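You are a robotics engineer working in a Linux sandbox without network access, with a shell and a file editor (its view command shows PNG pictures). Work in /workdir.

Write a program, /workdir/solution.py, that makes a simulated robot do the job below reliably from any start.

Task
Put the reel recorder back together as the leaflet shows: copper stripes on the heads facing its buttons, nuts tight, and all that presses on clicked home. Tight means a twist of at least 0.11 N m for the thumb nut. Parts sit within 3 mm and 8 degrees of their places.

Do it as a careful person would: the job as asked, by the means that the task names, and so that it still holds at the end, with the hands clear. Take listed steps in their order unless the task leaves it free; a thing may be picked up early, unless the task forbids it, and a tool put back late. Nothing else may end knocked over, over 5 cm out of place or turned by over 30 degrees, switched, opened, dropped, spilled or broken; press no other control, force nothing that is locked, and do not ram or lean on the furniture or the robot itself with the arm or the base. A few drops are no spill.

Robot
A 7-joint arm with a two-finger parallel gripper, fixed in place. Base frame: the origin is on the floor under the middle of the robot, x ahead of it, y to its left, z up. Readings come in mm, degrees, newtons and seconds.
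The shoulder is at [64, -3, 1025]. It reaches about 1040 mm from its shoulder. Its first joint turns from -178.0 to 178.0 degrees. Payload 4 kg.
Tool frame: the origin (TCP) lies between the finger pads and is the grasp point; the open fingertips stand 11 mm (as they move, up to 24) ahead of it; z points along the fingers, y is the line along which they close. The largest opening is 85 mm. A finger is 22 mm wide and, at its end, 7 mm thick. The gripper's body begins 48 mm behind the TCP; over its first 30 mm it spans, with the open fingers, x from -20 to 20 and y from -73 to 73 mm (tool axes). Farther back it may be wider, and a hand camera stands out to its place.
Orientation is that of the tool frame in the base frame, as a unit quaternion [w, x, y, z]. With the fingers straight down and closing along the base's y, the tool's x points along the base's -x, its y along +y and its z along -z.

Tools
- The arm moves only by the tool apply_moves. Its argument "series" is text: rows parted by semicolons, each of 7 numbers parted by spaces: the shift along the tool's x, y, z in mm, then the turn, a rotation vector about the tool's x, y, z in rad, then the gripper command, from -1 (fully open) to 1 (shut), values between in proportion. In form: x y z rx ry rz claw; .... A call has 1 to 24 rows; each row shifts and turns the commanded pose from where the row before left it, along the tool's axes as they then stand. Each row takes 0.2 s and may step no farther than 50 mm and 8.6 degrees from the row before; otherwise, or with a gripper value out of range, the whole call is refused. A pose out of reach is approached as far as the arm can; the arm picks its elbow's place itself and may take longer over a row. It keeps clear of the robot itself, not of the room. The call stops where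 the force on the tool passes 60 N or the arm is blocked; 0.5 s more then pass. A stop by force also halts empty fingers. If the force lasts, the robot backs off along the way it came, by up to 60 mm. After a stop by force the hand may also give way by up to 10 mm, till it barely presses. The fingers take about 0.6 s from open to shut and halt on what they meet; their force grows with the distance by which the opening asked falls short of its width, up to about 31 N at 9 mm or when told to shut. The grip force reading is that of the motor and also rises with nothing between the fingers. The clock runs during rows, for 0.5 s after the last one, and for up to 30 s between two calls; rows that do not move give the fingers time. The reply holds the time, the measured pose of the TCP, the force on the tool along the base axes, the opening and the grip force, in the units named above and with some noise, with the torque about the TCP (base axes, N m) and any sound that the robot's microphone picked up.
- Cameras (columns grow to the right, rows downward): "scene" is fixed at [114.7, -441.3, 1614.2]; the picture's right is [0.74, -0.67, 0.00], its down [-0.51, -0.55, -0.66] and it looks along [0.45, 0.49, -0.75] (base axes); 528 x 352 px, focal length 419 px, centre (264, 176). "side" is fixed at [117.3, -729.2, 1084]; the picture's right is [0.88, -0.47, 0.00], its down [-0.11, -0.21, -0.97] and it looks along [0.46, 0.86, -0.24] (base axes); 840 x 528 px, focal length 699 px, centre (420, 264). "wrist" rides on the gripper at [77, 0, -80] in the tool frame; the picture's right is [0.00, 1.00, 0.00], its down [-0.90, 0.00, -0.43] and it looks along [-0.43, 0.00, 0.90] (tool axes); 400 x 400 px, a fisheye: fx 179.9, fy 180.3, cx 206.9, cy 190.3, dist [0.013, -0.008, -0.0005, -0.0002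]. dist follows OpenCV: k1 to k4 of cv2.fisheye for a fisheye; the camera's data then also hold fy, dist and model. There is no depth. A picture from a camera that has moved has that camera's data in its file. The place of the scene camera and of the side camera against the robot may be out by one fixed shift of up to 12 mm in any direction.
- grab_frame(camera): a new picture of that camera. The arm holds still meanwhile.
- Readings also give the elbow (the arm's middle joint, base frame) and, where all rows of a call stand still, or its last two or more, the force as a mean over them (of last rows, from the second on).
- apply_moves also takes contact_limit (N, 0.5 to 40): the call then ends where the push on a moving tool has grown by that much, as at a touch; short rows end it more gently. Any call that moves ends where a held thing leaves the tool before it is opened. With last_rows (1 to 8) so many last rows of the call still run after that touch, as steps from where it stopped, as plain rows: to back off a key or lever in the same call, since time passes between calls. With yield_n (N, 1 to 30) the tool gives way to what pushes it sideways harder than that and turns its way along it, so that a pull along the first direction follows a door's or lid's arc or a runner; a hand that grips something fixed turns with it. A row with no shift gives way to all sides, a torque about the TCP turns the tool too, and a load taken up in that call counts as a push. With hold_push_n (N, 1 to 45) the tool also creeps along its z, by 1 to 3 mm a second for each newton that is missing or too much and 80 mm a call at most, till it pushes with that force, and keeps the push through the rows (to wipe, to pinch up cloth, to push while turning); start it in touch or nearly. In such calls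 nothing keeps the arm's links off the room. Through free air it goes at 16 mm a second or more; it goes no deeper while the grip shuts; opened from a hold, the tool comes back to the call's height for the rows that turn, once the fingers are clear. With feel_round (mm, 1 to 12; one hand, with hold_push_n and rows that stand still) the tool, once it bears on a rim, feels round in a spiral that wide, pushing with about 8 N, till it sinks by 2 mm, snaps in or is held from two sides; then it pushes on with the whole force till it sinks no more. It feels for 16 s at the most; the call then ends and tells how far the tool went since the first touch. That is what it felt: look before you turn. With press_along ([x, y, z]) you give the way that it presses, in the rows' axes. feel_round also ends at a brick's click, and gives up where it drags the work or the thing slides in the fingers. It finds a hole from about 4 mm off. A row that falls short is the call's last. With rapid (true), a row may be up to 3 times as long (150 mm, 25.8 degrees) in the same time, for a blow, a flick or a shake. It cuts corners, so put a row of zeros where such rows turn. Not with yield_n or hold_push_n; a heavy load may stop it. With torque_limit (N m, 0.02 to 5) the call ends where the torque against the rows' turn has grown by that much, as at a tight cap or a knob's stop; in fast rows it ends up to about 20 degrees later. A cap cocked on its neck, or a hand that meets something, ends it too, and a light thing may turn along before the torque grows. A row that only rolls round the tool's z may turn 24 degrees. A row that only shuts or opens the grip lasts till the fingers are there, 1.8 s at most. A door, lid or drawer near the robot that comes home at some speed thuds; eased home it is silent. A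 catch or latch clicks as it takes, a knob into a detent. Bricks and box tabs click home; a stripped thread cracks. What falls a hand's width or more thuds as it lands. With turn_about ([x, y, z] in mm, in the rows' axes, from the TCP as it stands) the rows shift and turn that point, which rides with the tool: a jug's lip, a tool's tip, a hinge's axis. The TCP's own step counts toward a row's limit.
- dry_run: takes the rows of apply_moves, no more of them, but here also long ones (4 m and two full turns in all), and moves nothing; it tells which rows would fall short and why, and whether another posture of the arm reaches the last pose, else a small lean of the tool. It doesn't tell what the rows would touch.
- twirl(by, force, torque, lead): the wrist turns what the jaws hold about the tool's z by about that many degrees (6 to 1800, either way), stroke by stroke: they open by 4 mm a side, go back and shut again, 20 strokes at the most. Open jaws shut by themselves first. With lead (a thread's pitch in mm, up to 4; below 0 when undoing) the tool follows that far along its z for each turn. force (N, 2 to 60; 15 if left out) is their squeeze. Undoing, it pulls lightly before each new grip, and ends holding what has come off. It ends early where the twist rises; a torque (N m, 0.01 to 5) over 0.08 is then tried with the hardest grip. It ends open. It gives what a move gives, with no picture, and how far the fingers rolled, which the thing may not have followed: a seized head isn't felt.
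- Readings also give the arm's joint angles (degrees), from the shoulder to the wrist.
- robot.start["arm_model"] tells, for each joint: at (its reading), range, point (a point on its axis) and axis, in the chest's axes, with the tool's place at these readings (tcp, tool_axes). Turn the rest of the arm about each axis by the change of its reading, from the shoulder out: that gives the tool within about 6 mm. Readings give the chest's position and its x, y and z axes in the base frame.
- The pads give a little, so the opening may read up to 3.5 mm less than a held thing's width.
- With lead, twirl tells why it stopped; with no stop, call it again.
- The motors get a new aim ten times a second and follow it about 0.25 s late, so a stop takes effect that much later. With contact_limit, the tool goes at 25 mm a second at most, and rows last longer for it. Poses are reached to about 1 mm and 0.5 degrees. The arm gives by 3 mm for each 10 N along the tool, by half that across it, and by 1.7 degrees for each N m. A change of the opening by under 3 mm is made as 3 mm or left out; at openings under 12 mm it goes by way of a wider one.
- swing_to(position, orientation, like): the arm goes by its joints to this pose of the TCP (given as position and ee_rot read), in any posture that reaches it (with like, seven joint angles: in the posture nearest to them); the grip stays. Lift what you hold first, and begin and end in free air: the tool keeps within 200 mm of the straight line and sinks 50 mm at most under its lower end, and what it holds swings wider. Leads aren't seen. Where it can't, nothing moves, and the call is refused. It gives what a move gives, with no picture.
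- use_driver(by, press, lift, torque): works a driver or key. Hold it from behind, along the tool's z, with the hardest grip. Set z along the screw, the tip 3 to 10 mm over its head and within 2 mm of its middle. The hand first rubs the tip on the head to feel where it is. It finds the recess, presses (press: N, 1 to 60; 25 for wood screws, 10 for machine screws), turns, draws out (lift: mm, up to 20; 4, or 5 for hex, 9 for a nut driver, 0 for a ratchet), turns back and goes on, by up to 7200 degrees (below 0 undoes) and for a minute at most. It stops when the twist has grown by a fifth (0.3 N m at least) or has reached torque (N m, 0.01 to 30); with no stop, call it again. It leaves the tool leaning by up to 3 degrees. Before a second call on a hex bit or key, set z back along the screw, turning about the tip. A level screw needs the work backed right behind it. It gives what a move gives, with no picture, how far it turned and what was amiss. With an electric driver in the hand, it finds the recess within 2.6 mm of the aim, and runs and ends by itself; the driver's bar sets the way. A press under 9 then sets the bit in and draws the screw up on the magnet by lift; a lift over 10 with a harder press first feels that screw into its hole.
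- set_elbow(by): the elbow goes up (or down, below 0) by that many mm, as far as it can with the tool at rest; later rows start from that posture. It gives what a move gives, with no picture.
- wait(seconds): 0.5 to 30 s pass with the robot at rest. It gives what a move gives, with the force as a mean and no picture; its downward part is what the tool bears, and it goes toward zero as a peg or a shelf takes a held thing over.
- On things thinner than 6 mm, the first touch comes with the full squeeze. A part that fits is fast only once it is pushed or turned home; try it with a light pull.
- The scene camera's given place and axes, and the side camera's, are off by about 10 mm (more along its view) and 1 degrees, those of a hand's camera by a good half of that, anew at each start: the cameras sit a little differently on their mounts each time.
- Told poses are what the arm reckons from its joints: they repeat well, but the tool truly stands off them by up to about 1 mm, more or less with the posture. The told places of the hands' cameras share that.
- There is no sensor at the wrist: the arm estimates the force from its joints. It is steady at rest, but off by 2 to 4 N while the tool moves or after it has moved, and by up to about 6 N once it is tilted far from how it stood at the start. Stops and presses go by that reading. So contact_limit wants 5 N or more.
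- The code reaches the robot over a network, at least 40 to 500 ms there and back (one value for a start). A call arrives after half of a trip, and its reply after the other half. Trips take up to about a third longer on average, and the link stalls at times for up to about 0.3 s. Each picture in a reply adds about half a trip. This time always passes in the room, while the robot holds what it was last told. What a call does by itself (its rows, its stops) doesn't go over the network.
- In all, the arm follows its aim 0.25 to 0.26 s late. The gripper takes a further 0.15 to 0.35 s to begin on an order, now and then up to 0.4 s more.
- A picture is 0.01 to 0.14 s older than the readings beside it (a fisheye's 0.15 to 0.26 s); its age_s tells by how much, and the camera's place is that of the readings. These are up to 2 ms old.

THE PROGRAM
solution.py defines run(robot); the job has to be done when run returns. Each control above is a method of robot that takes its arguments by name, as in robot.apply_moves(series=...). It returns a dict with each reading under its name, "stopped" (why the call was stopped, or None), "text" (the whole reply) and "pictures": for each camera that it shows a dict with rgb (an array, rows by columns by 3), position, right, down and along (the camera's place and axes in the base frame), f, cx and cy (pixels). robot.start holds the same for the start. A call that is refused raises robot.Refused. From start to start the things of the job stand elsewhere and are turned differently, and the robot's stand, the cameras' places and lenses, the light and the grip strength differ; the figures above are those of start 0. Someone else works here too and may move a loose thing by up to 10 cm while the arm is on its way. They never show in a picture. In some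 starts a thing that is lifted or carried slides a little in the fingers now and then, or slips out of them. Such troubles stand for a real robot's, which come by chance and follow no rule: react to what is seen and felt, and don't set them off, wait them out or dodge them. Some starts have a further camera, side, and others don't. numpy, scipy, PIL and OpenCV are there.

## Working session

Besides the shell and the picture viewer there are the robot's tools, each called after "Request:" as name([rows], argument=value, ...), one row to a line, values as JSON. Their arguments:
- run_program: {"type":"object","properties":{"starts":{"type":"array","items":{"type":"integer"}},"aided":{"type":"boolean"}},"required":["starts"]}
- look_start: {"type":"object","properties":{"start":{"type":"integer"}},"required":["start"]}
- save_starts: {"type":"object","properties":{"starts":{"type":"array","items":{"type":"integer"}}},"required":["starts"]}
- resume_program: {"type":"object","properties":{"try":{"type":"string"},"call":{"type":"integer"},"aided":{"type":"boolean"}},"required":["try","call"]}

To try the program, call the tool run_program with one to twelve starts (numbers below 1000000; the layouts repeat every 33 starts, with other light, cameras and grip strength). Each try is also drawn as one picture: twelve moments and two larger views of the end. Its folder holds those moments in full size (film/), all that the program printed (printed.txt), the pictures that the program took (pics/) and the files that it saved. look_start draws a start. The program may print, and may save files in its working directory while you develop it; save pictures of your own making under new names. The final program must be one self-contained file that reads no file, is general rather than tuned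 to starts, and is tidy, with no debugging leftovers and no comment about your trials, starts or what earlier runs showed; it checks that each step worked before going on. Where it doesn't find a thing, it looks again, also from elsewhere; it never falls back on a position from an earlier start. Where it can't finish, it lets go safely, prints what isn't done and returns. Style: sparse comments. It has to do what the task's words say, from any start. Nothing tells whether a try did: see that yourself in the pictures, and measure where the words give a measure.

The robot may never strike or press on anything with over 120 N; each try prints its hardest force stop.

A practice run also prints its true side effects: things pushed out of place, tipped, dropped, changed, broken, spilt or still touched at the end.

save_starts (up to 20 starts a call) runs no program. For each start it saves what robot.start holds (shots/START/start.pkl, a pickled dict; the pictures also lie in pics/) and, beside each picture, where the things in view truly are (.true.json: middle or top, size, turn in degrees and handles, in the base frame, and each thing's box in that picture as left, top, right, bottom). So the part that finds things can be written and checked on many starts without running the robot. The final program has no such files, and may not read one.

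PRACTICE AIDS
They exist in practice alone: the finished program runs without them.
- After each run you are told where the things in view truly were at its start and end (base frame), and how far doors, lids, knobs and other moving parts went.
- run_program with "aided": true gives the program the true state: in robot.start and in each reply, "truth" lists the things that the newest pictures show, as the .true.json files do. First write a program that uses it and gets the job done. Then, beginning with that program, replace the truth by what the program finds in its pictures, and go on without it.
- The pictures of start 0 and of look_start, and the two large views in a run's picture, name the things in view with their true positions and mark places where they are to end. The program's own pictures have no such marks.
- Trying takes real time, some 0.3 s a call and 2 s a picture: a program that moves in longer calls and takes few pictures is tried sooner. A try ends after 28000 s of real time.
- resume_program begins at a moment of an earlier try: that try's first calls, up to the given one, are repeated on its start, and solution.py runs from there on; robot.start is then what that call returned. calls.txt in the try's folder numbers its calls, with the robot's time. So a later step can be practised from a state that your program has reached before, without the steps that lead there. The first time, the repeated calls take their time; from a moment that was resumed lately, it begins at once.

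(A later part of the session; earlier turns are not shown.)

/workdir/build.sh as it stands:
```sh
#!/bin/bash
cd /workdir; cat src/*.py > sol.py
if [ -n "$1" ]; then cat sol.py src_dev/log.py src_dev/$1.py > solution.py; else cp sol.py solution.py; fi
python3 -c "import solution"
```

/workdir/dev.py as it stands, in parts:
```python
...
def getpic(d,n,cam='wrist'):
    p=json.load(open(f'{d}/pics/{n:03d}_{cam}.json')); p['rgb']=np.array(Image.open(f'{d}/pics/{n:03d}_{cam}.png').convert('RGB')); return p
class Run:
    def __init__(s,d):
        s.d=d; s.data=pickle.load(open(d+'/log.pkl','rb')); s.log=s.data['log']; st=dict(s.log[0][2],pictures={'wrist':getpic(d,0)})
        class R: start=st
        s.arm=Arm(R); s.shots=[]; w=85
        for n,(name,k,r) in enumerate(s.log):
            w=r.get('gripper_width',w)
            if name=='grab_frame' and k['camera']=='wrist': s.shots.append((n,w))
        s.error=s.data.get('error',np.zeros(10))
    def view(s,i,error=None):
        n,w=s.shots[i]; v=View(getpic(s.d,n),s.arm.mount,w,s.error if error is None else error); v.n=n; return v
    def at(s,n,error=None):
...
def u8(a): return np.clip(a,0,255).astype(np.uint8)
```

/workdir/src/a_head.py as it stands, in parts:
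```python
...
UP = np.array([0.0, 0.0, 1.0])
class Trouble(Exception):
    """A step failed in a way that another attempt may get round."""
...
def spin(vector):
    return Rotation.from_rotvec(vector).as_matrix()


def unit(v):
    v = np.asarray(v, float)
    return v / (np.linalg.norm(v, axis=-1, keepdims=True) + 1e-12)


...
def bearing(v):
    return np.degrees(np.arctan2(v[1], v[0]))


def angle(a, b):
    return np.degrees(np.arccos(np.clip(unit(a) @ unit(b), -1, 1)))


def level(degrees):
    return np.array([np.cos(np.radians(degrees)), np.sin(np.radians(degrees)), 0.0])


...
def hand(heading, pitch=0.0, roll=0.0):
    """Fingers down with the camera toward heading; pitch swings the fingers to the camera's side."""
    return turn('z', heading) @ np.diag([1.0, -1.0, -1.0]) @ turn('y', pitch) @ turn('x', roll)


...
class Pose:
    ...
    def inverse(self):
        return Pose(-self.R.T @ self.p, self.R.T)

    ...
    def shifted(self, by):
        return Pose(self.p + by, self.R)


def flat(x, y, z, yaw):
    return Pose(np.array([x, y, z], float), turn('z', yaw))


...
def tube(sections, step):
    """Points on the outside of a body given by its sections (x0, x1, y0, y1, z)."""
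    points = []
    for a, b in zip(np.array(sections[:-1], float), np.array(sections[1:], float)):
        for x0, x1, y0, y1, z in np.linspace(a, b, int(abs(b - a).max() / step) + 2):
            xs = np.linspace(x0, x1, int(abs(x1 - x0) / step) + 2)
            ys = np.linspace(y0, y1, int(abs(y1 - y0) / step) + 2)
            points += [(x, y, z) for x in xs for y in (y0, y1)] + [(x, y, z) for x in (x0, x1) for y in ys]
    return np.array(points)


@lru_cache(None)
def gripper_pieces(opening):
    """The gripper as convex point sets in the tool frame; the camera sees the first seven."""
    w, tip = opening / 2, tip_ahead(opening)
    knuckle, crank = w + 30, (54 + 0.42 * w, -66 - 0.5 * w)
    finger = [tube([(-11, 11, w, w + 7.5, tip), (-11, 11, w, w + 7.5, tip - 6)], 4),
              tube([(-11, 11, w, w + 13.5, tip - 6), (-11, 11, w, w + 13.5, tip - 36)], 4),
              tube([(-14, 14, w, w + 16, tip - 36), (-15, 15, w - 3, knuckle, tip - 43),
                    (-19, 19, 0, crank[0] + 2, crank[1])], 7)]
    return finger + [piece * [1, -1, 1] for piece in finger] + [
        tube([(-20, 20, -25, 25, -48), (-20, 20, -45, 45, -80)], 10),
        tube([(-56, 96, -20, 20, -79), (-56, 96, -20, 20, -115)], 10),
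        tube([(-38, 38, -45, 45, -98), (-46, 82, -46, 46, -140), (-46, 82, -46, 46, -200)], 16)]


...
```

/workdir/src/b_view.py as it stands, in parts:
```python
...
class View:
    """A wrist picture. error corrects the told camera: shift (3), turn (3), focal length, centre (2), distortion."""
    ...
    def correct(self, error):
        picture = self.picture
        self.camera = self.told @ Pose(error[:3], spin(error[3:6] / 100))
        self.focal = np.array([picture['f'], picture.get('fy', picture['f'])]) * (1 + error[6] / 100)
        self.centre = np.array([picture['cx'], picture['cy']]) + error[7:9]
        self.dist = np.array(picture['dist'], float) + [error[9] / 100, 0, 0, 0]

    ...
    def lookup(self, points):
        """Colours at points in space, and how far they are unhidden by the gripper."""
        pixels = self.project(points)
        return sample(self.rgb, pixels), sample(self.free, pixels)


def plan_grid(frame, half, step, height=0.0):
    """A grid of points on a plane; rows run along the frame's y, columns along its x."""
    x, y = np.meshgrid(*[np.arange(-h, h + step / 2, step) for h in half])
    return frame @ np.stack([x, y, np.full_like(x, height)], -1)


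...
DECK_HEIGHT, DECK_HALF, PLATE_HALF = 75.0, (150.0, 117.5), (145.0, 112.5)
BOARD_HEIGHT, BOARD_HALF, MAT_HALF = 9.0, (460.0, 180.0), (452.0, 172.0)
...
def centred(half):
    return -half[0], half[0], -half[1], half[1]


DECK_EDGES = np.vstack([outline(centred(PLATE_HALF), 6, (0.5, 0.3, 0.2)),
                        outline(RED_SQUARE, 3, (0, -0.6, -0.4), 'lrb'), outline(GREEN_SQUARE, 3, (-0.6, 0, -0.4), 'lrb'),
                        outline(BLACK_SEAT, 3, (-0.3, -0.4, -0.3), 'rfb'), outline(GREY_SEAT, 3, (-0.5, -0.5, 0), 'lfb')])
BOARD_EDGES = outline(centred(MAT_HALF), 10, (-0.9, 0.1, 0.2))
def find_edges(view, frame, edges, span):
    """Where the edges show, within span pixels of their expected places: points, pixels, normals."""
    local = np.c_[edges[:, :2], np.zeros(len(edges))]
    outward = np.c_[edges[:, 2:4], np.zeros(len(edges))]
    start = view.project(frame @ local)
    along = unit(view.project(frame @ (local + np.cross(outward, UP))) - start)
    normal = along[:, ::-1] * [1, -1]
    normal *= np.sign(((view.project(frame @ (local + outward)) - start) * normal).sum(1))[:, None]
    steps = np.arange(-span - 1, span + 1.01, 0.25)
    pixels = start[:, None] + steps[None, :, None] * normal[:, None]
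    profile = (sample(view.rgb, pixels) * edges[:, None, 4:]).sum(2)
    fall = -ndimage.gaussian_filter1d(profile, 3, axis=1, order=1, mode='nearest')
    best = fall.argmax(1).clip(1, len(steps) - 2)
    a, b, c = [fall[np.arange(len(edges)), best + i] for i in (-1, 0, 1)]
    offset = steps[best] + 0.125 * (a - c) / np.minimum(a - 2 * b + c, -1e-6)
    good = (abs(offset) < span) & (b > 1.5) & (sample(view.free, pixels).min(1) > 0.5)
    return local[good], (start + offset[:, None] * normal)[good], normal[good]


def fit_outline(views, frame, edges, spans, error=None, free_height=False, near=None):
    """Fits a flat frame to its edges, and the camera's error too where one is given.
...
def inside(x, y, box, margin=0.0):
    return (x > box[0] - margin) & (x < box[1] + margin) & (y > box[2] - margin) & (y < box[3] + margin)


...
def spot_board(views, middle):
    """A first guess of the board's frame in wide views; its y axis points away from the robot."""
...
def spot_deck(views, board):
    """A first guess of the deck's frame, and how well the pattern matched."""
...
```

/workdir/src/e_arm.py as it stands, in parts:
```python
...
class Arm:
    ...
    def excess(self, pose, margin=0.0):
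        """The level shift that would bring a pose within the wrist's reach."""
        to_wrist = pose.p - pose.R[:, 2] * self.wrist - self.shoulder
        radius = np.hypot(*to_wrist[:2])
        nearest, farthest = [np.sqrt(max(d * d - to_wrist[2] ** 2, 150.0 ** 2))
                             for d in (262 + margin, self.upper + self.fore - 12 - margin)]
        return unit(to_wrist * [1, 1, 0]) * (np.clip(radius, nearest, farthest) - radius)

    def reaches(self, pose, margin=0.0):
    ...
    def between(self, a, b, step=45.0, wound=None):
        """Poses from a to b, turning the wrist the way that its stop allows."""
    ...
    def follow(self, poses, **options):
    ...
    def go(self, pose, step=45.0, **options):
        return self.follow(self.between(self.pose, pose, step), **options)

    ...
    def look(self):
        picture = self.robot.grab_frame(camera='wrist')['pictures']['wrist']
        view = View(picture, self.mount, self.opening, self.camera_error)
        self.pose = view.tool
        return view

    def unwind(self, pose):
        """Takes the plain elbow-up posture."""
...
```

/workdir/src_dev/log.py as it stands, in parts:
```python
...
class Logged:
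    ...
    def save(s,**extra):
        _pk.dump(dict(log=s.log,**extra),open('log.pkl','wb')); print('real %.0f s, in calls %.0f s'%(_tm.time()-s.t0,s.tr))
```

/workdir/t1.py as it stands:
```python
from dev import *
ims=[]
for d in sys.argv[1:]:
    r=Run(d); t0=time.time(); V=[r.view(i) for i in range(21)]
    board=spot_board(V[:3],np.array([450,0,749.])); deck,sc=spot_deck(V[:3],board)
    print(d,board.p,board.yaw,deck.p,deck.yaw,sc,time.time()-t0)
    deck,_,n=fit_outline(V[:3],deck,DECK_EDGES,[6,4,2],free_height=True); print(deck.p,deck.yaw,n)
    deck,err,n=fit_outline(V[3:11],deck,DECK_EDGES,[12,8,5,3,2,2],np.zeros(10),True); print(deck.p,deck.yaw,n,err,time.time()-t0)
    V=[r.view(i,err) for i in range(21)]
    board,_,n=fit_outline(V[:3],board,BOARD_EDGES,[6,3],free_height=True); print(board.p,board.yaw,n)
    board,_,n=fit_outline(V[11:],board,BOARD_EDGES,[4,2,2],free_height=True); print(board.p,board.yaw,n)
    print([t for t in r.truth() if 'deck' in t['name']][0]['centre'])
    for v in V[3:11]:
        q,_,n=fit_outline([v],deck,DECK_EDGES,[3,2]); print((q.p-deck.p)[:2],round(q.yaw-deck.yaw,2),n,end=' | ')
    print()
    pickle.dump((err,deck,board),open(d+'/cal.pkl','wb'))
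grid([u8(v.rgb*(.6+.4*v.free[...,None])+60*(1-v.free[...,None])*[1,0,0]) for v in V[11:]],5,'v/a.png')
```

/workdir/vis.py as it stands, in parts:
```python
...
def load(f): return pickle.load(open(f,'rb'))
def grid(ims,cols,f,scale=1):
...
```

View /workdir/v/a.png

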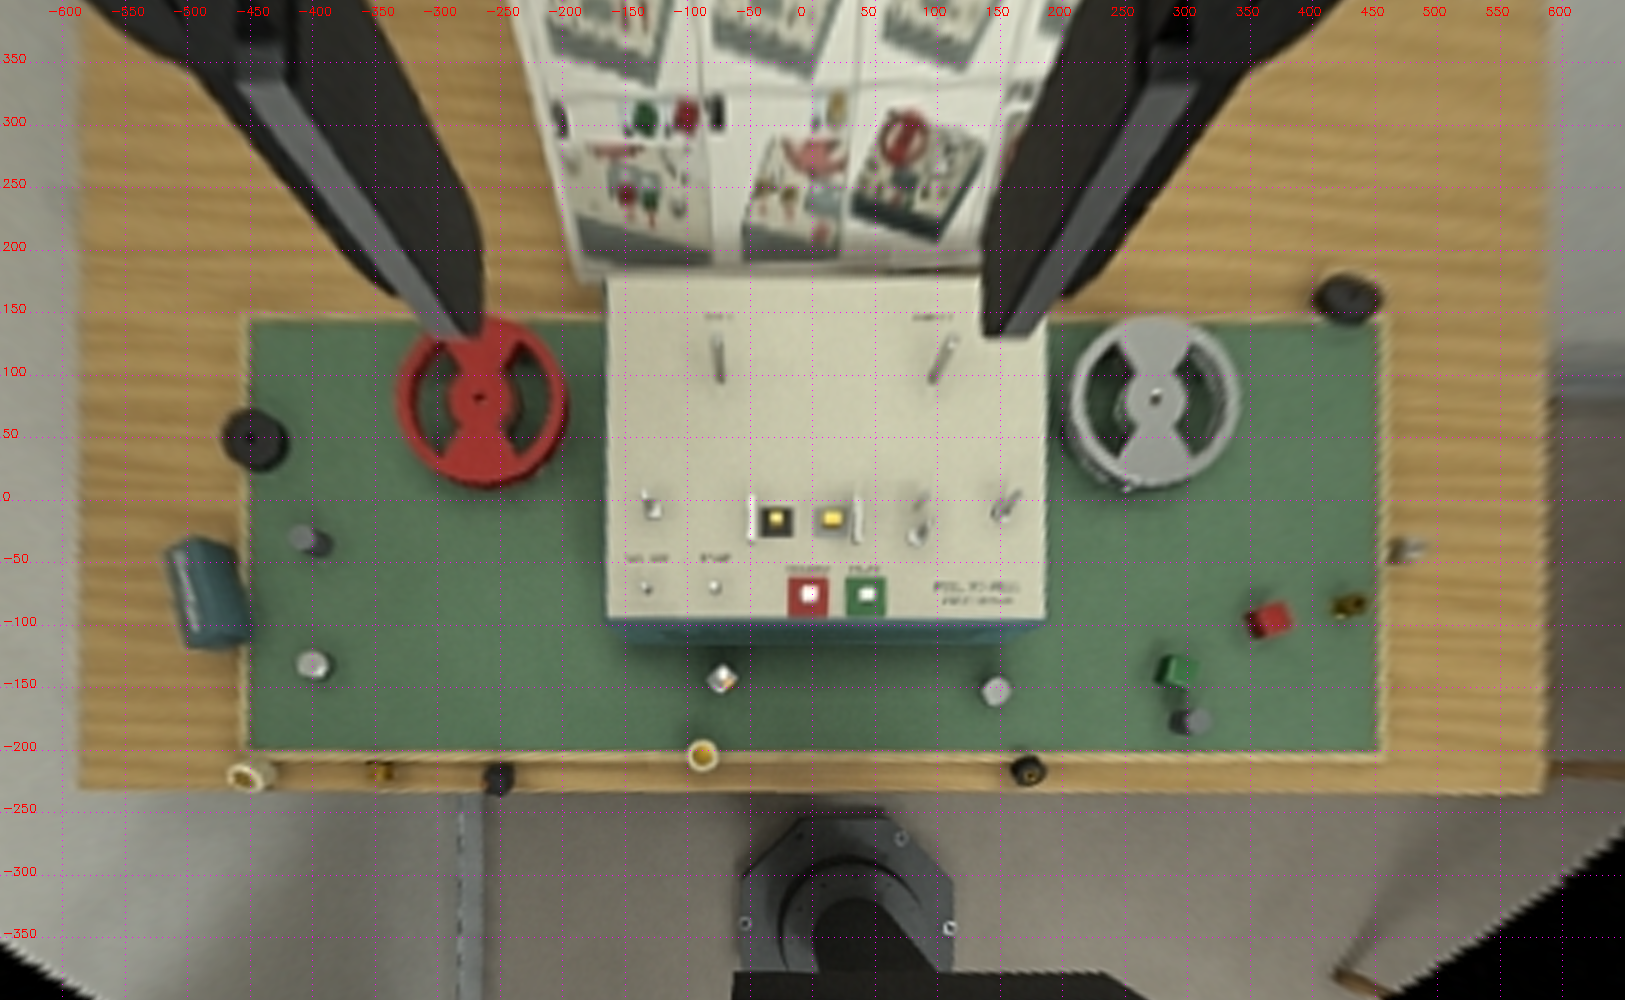

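```bash
cd /workdir; python3 - <<'E'
s=open('dev.py').read()
s=s.replace("        s.error=s.data","        s.files=sorted(int(os.path.basename(f).split('_')[0]) for f in glob.glob(d+'/pics/*_wrist.png'))[1:]\n        s.files=s.files[-len(s.shots):]\n        s.error=s.data")
s=s.replace("v=View(getpic(s.d,n),","v=View(getpic(s.d,s.files[i]),")
open('dev.py','w').write(s)
E
ls runs/009_start14/pics | grep -c wrist.png; python3 t1.py runs/009_start14 runs/009_start24 runs/009_start5
```

```text
22
runs/009_start14 [543. 183. 749.] -89.99999999999999 [573. 183. 824.] -89.99999999999999 1.0987944504310345 1.2594373226165771
[568.66 180.59 829.83] -91.03009778163924 338
[572.68 177.38 824.27] -90.36802828473625 1580 [ 1.83 -0.69  6.14 -0.01  0.67 -0.91 -0.61  0.43 -1.09  0.02] 1.5380480289459229
[542.95 178.76 750.08] -90.29446262332756 410
[542.95 177.89 749.53] -90.38875007003249 530
[573.0, 177.0, 804.0]
[-0.04 -0.03] 0.01 227 | [0.3  0.21] 0.13 217 | [0.11 0.13] -0.04 236 | [-0.12 -0.11] -0.01 215 | [0.06 0.09] 0.02 199 | [-0.23 -0.  ] 0.02 231 | [ 0.08 -0.19] -0.08 223 | [-0.15 -0.06] 0.05 218 | 
runs/009_start24 [ 381. -237.  749.] -136.0 [ 403.85 -264.98  824.  ] -136.0 1.2741712015086206 1.2309694290161133
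[ 406.09 -265.47  825.14] -135.9648028715033 278
[ 400.4  -268.85  824.47] -136.16959015273616 1571 [ 5.36 -3.14  0.02  0.41  0.22  0.18 -0.07  0.23 -1.85 -0.23] 1.5136616230010986
[ 378.66 -245.87  747.01] -135.87498672319597 280
[ 379.74 -248.11  749.04] -135.53266529041332 285
[400.0, -269.0, 804.0]
[-0.02 -0.08] 0.1 227 | [0.06 0.04] -0.03 221 | [ 0.35 -0.27] 0.01 235 | [ 0.02 -0.22] 0.01 219 | [-0.26 -0.14] -0.03 212 | [0.07 0.23] 0.03 228 | [-0.29  0.04] 0.04 211 | [-0.01  0.25] -0.01 218 | 
runs/009_start5 [393.  -3. 749.] -89.99999999999999 [423.   0. 824.] -89.99999999999999 1.2204652478448277 1.2544114589691162
[423.29  -2.93 829.42] -90.3168158270541 382
[420.39   0.17 823.44] -90.05046127901028 1455 [-3.34  1.28  5.95  0.64  0.07 -0.29 -0.42  0.38 -1.32 -0.27] 1.561997652053833
[391.25   1.3  748.57] -89.95176762570951 462
[390.27   0.8  749.31] -89.98365433293718 686
[420.0, 0.0, 804.0]
[0.36 0.07] -0.04 178 | [0.1  0.11] 0.01 214 | [-0.18 -0.16] -0.03 218 | [-0.07 -0.08] -0.04 207 | [ 0.16 -0.03] -0.05 202 | [ 0.03 -0.2 ] 0.03 229 | [-0.17  0.03] 0.07 211 | [-0.42  0.18] -0.02 219 | 
```

View /workdir/v/a.png

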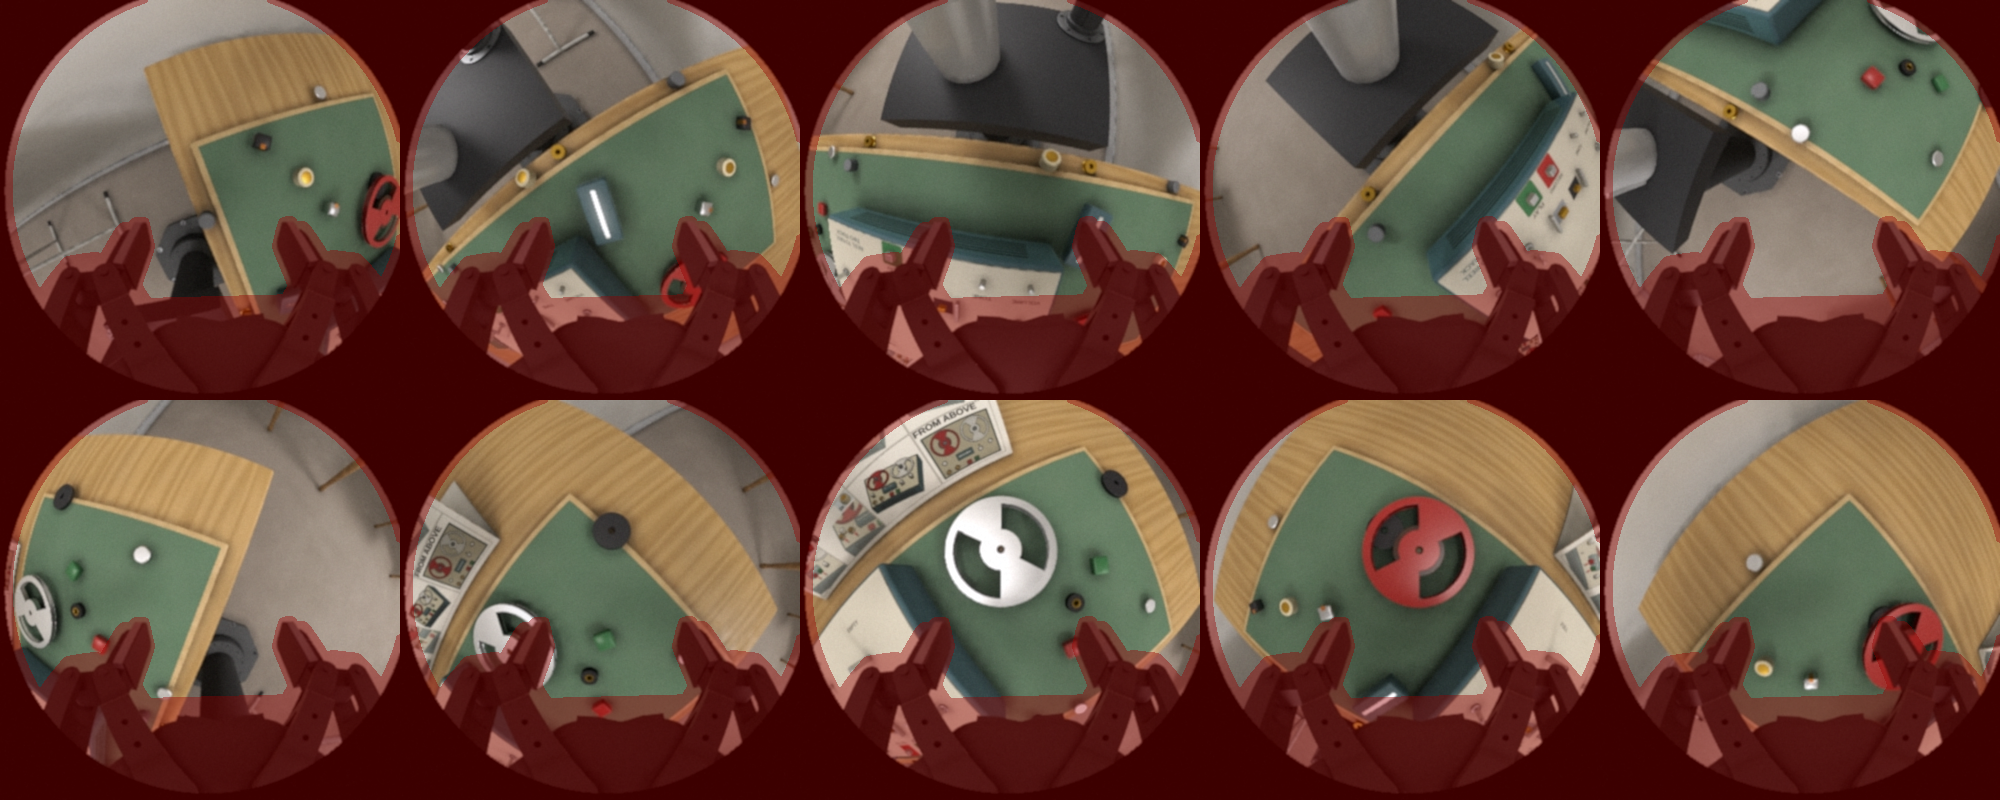

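```bash
cd /workdir; cat > t2.py <<'E'
from dev import *
ims=[]
for d in sys.argv[1:]:
    r=Run(d); err,deck,board=pickle.load(open(d+'/cal.pkl','rb')); V=[r.view(i,err) for i in range(11,21)]
    g=plan_grid(board,(620,260),.8); tot=0;ws=1e-9
    for v in V:
        rgb,f=v.lookup(g); w=f*(200/np.linalg.norm(g-v.camera.p,axis=-1))**12; tot=tot+rgb*w[...,None]; ws=ws+w[...,None]
    im=u8(tot/ws)[::-1].copy()
    cv2.rectangle(im,(int((620-452)/.8),int((260-172)/.8)),(int((620+452)/.8),int((260+172)/.8)),(255,0,255))
    ims.append(im)
grid(ims,1,'v/a.png')
E
python3 t2.py runs/009_start14 runs/009_start24
```

```text
(no output)
```

View /workdir/v/a.png

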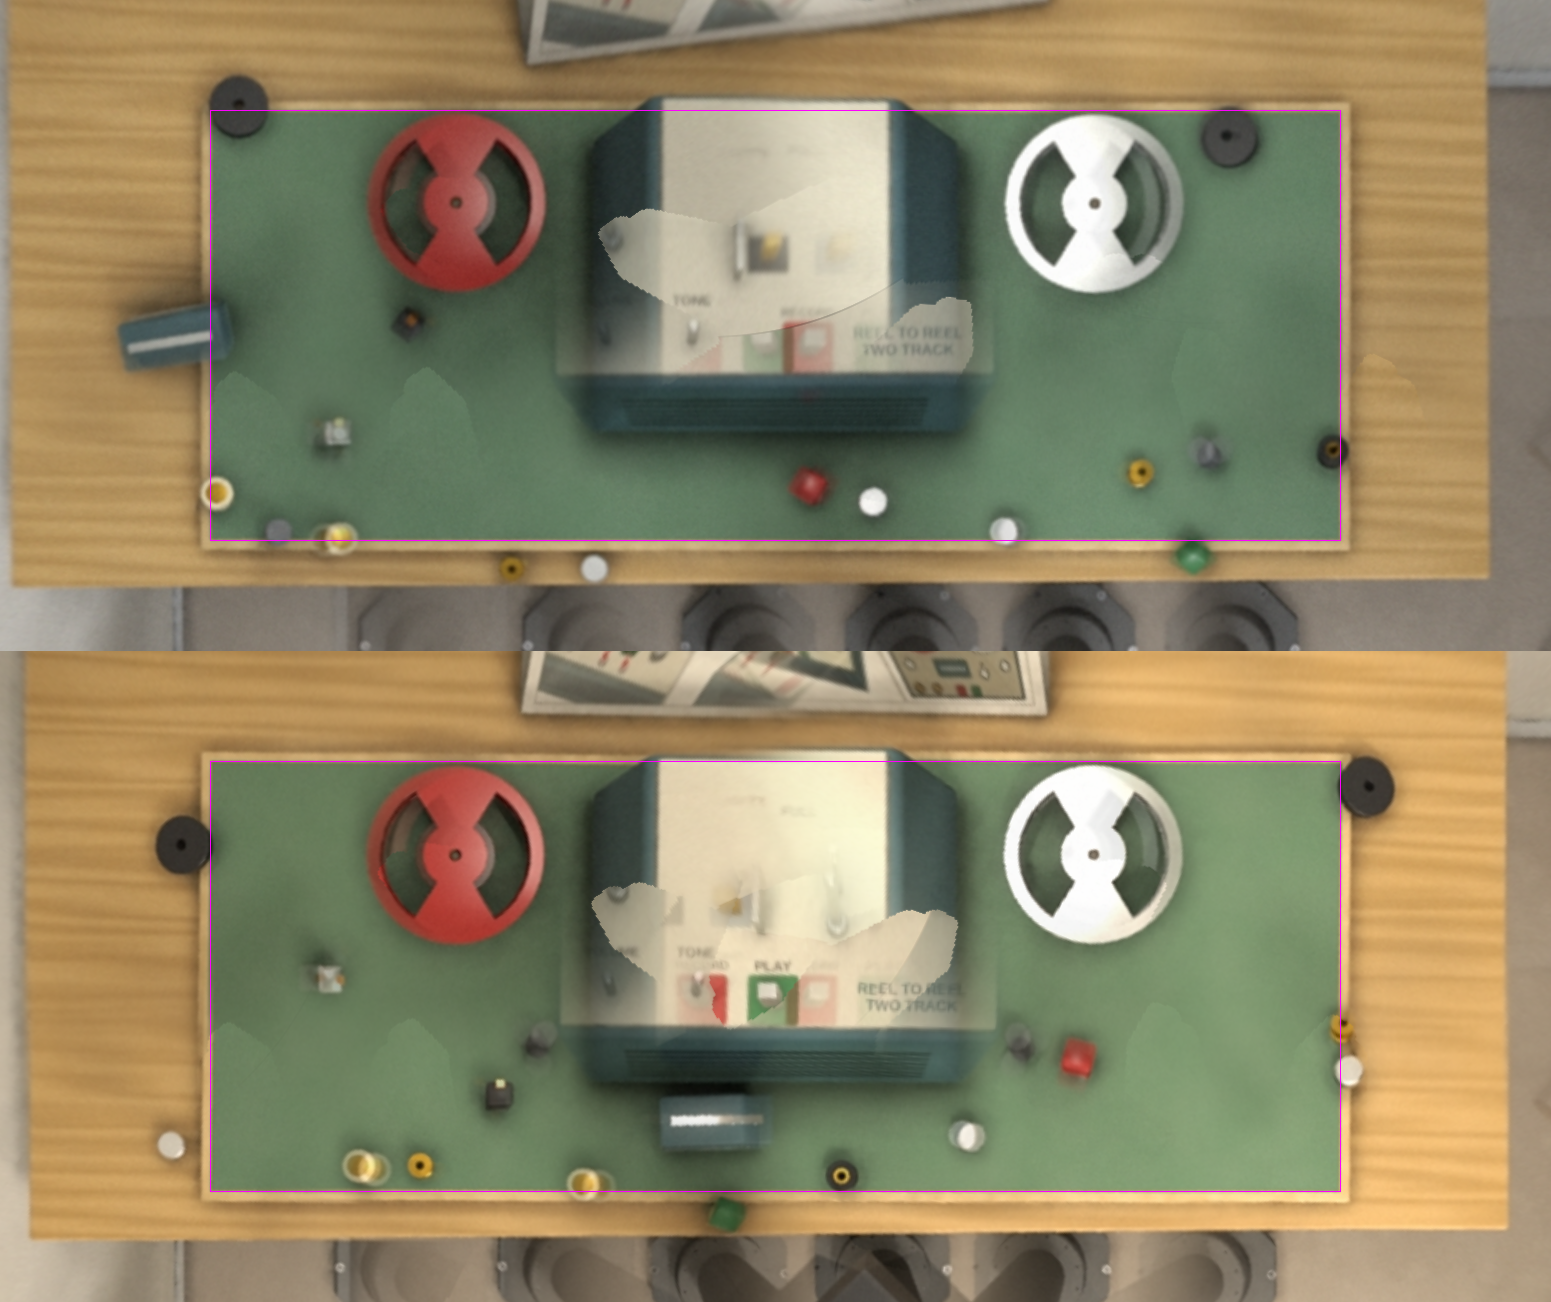

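```bash
cd /workdir; python3 - <<'E'
s=open('src/a_head.py').read()
s=s.replace("""    points = []
    for a, b in zip(""","""    x0, x1, y0, y1, z = sections[0]
    points = [(x, y, z) for x in np.arange(x0, x1, step) for y in np.arange(y0, y1, step)]
    for a, b in zip(""")
s=s.replace("(-46, 82, -46, 46, -200)], 16)]","(-46, 82, -46, 46, -200),\n              (-46, 46, -46, 46, -210), (-46, 46, -46, 46, -340)], 18)]")
s=s.replace("""@lru_cache(None)
def gripper_points(opening):
    return np.vstack(gripper_pieces(opening))
""","""@lru_cache(None)
def gripper_points(opening):
    \"\"\"Points of the fingers, and points of all the rest.\"\"\"
    pieces = gripper_pieces(opening)
    return np.vstack([pieces[i] for i in (0, 1, 3, 4)]), np.vstack([pieces[i] for i in (2, 5, 6, 7, 8)])
""")
open('src/a_head.py','w').write(s)
s=open('src/b_view.py').read()
s=s.replace("(b > 1.5)","(b > 0.7)")
open('src/b_view.py','w').write(s)
E
cat > src/d_terrain.py <<'E'

# ---------------------------------------------------------------- obstacles

TABLE_BOX, LEAFLET_BOX, LEAFLET_SLOPE = (-590, 590, -208, 520), (-210, 210, 0, 190), np.tan(np.radians(60))
POSTS = [(-70, 45, 4, 36), (70, 45, 4, 36), (-115, -43, 6, 25), (115, -43, 6, 25), (60, -60, 6, 25), (60, -40, 3, 18),
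         (-118, -95, 3, 10), (-73, -95, 3, 10), (-12, -99, 6, 8), (26, -99, 6, 8), (-33, -50, 5, 8), (3, -50, 7, 8)]
RAILS = [(-51, -48, -65, -35), (18, 21, -65, -35)]


class Terrain:
    """The height of everything on the table, per millimetre of the board's frame."""
    HALF = np.array([820, 560])

    def __init__(self, board, deck, leaflet):
        self.board, self.deck, self.leaflet = board, deck, leaflet
        grid = plan_grid(board, self.HALF, 1.0)
        x, y, _ = np.moveaxis(board.inverse @ grid, -1, 0)
        u, v, _ = np.moveaxis(deck.inverse @ grid, -1, 0)
        across, back, _ = np.moveaxis(leaflet.inverse @ grid, -1, 0)
        self.ground = np.where(inside(x, y, centred(BOARD_HALF)), 0, -BOARD_HEIGHT).astype(np.float32)
        self.ground[inside(u, v, centred(DECK_HALF))] = DECK_HEIGHT
        self.fixed = self.ground.copy()
        for pu, pv, radius, height in POSTS:
            self.fixed[(abs(u - pu) < radius) & (abs(v - pv) < radius)] = DECK_HEIGHT + height
        for rail in RAILS:
            self.fixed[inside(u, v, rail)] = DECK_HEIGHT + 10
        stand = inside(across, back, LEAFLET_BOX, 10)
        self.fixed[stand] = np.minimum((back[stand] + 10) * LEAFLET_SLOPE, 300)
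        self.fixed[(abs(x) > TABLE_BOX[1] + 110) & (y > TABLE_BOX[2])] = 1000
        self.place([])

    def cells(self, points):
        local = self.board.inverse @ points
        column, row = np.moveaxis(np.clip(np.round(local[..., :2] + self.HALF), 0, 2 * self.HALF).astype(int), -1, 0)
        return (row, column), local[..., 2]

    def place(self, clouds):
        """Makes these point clouds the loose obstacles."""
        loose = np.full_like(self.fixed, -BOARD_HEIGHT)
        for cloud in clouds:
            np.maximum.at(loose, *self.cells(cloud))
        self.heights = np.maximum(self.fixed, cv2.morphologyEx(loose, cv2.MORPH_CLOSE, np.ones((4, 4), np.uint8)))
        self.widened = {}

    def gap(self, points, margin):
        """The least height of the points over whatever lies within margin of them."""
        if margin not in self.widened:
            disc = cv2.getStructuringElement(cv2.MORPH_ELLIPSE, (2 * margin + 1,) * 2)
            self.widened[margin] = cv2.dilate(self.heights, disc)
        cells, z = self.cells(points)
        return (z - self.widened[margin][cells]).min(-1)

    def over_ground(self, points):
        cells, z = self.cells(points)
        return (z - self.ground[cells]).min(-1)

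    def tool_gap(self, tool, opening, margin):
        fingers, body = gripper_points(round(opening))
        return min(self.gap(tool @ fingers, margin), self.gap(tool @ body, max(margin, 5)) - 3)

    def in_sight(self, eye, point):
        return self.gap(point + unit(eye - point) * np.arange(22, 130, 4.0)[:, None], 3) > 0

E
cat >> src/e_arm.py <<'E'

@lru_cache(None)
def attitudes():
    """Tool orientations all round, leaning by up to 45 degrees."""
    leans = [np.eye(3)] + [spin(level(a) * np.radians(by)) for by in (12, 24, 35, 45) for a in range(0, 360, 30)]
    return np.array([lean @ hand(heading) for lean in leans for heading in range(0, 360, 20)])


class Pilot:
    """Moves the arm over the terrain."""

    def __init__(self, arm, terrain):
        self.arm, self.terrain = arm, terrain

    def headroom(self, pose, load, margin):
        gap = self.terrain.tool_gap(pose, self.arm.asked, margin)
        return gap if load is None else min(gap, self.terrain.gap(pose @ load, margin))

    def travel(self, goal, load=None):
        """Goes to a pose in free air, rising over whatever is in the way."""
        arm, start = self.arm, self.arm.pose
        for height in np.arange(min(start.p[2], goal.p[2]), self.terrain.board.p[2] + 420, 15):
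            ends = [pose.shifted(UP * max(0, height - pose.p[2])) for pose in (start, goal)]
            way = [pose.shifted(arm.excess(pose)) for pose in ends[:1] + arm.between(*ends)]
            mids = [Pose((a.p + b.p) / 2, b.R) for a, b in zip(way, way[1:])]
            away = [min(np.linalg.norm(pose.p - end.p) + 2 * angle(pose.R[:, 0], end.R[:, 0]) for end in (start, goal))
                    for pose in way + mids]
            if all(far < 15 or self.headroom(pose, load, 12 if far > 60 else 5) > min(14, far / 4)
                   for pose, far in zip(way + mids, away)):
                break
        else:
            raise Trouble('no clear way')
        rise = arm.between(start, way[0]) + [way[0]] if height > start.p[2] + 2 else []
        fall = [way[-1]] + arm.between(way[-1], goal, 35) if np.linalg.norm(way[-1].p - goal.p) > 1 else []
        arm.follow(rise + way[1:] + fall)
        if arm.stopped or np.linalg.norm(arm.pose.p - goal.p) > 4 or angle(arm.pose.R[:, 2], goal.R[:, 2]) > 3:
            raise Trouble('the arm fell short: %s' % arm.stopped)

    def vantages(self, point, toward, distance):
        """Tool poses that show a point from about that direction and distance, the best first."""
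        arm, R = self.arm, attitudes()
        lean = np.degrees(np.arccos(-R[:, 2, 2].clip(-1, 1)))
        swing = np.degrees(np.arccos((R[:, :, 0] @ arm.pose.R[:, 0]).clip(-1, 1)))
        options = []
        for sight, extra in product(([-0.4, 0, 0.92], [-0.05, 0, 1]), (0, 25, 55, 100)):
            back = -R @ unit(sight)
            cost = np.degrees(np.arccos((back @ unit(toward)).clip(-1, 1))) + 0.3 * lean + 0.08 * swing + 0.35 * extra
            eyes = point + back * (distance + extra)
            options += zip(cost + 8 * (sight[0] > -0.2), eyes, R)
        for _, eye, attitude in sorted(options, key=lambda option: option[0]):
            pose = Pose(eye - attitude @ arm.mount.p, attitude)
            if arm.reaches(pose, 6) and self.headroom(pose, None, 12) > 10 and self.terrain.in_sight(eye, point):
                yield pose

    def look_at(self, point, toward, distance=140):
        for _, pose in zip(range(4), self.vantages(point, toward, distance)):
            try:
                self.travel(pose)
                return self.arm.look()
            except Trouble:
                continue
        raise Trouble('no view of it')

E
cat > src_dev/collect2.py <<'E'

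def run(robot):
    robot=Logged(robot); arm=Arm(robot)
    arm.go(Pose(np.r_[arm.pose.p[:2],1130],arm.pose.R))
    arm.unwind(Pose(np.array([400.,0,1130]),hand(0,20)))
    V=[]
    for h,x,y in [(0,400,0),(70,400,150),(-70,400,-150)]:
        arm.go(Pose(np.array([x,y,1130.]),hand(h,20))); V.append(arm.look())
    board=spot_board(V,np.array([450,0,749.])); deck,sc=spot_deck(V,board)
    deck,_,n=fit_outline(V,deck,DECK_EDGES,[6,4,2],free_height=True)
    out=bearing(deck.p-arm.shoulder); C=[]
    for h,pitch,roll in [(0,25,0),(0,-20,0),(0,0,22),(80,20,0),(160,-15,0),(-80,-15,0),(-80,20,0),(0,0,-22)]:
        R=hand(out+h,pitch,roll); pose=Pose(deck.p-level(out)*25-R[:,2]*100,R)
        pose=pose.shifted(arm.excess(pose,15)); arm.go(pose); C.append(arm.look())
    deck,err,n=fit_outline(C,deck,DECK_EDGES,[12,8,5,3,2,2],np.zeros(10),True); arm.camera_error=err
    for v in V: v.correct(err)
    board.p[2]=deck.p[2]-75
    board,_,n2=fit_outline(V,board,BOARD_EDGES,[6,3])
    terrain=Terrain(board,deck,board@flat(0,200,-9,0)); pilot=Pilot(arm,terrain)
    g=plan_grid(board,(520,230),3,36).reshape(-1,3); terrain.place([g])
    S=[]
    for u,v in [(u,-150) for u in (-420,-250,-85,85,250,420)]+[(420,90),(240,90),(-240,90),(-420,90)]:
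        S.append(pilot.look_at(board@[u,v,0],UP+board.R@[0,-.15*(v<0),0],215))
    board,_,n2=fit_outline(S,board,BOARD_EDGES,[4,2])
    T={}
    for _,_,r in robot.log:
        for t in r.get('truth') or []: T[(t['name'],tuple(t['centre']))]=t
    P=[t for t in T.values() if 'deck' not in t['name']]
    P.sort(key=lambda t:(board.inverse@t['centre'])[0])
    terrain.place([plan_grid(board,(520,230),3,8).reshape(-1,3)]+[plan_grid(Pose(np.array(t['centre']),np.eye(3)),[t['size'][0]/2]*2,2,12).reshape(-1,3) for t in P])
    marks=[]
    for t in P:
        c=np.array(t['centre']); a=bearing(c-arm.shoulder)
        for da in ((60,-60) if 'tape' not in t['name'] else (0,)):
            try:
                pilot.look_at(c,UP+.65*level(a+da),150); marks.append((robot.n,t['name'],c))
            except Trouble as e: print(t['name'],e)
    print(n,n2,np.round(err,1))
    robot.save(error=err,deck=(deck.p,deck.R),board=(board.p,board.R),marks=marks)
E
./build.sh collect2
```

```text
(no output)
```

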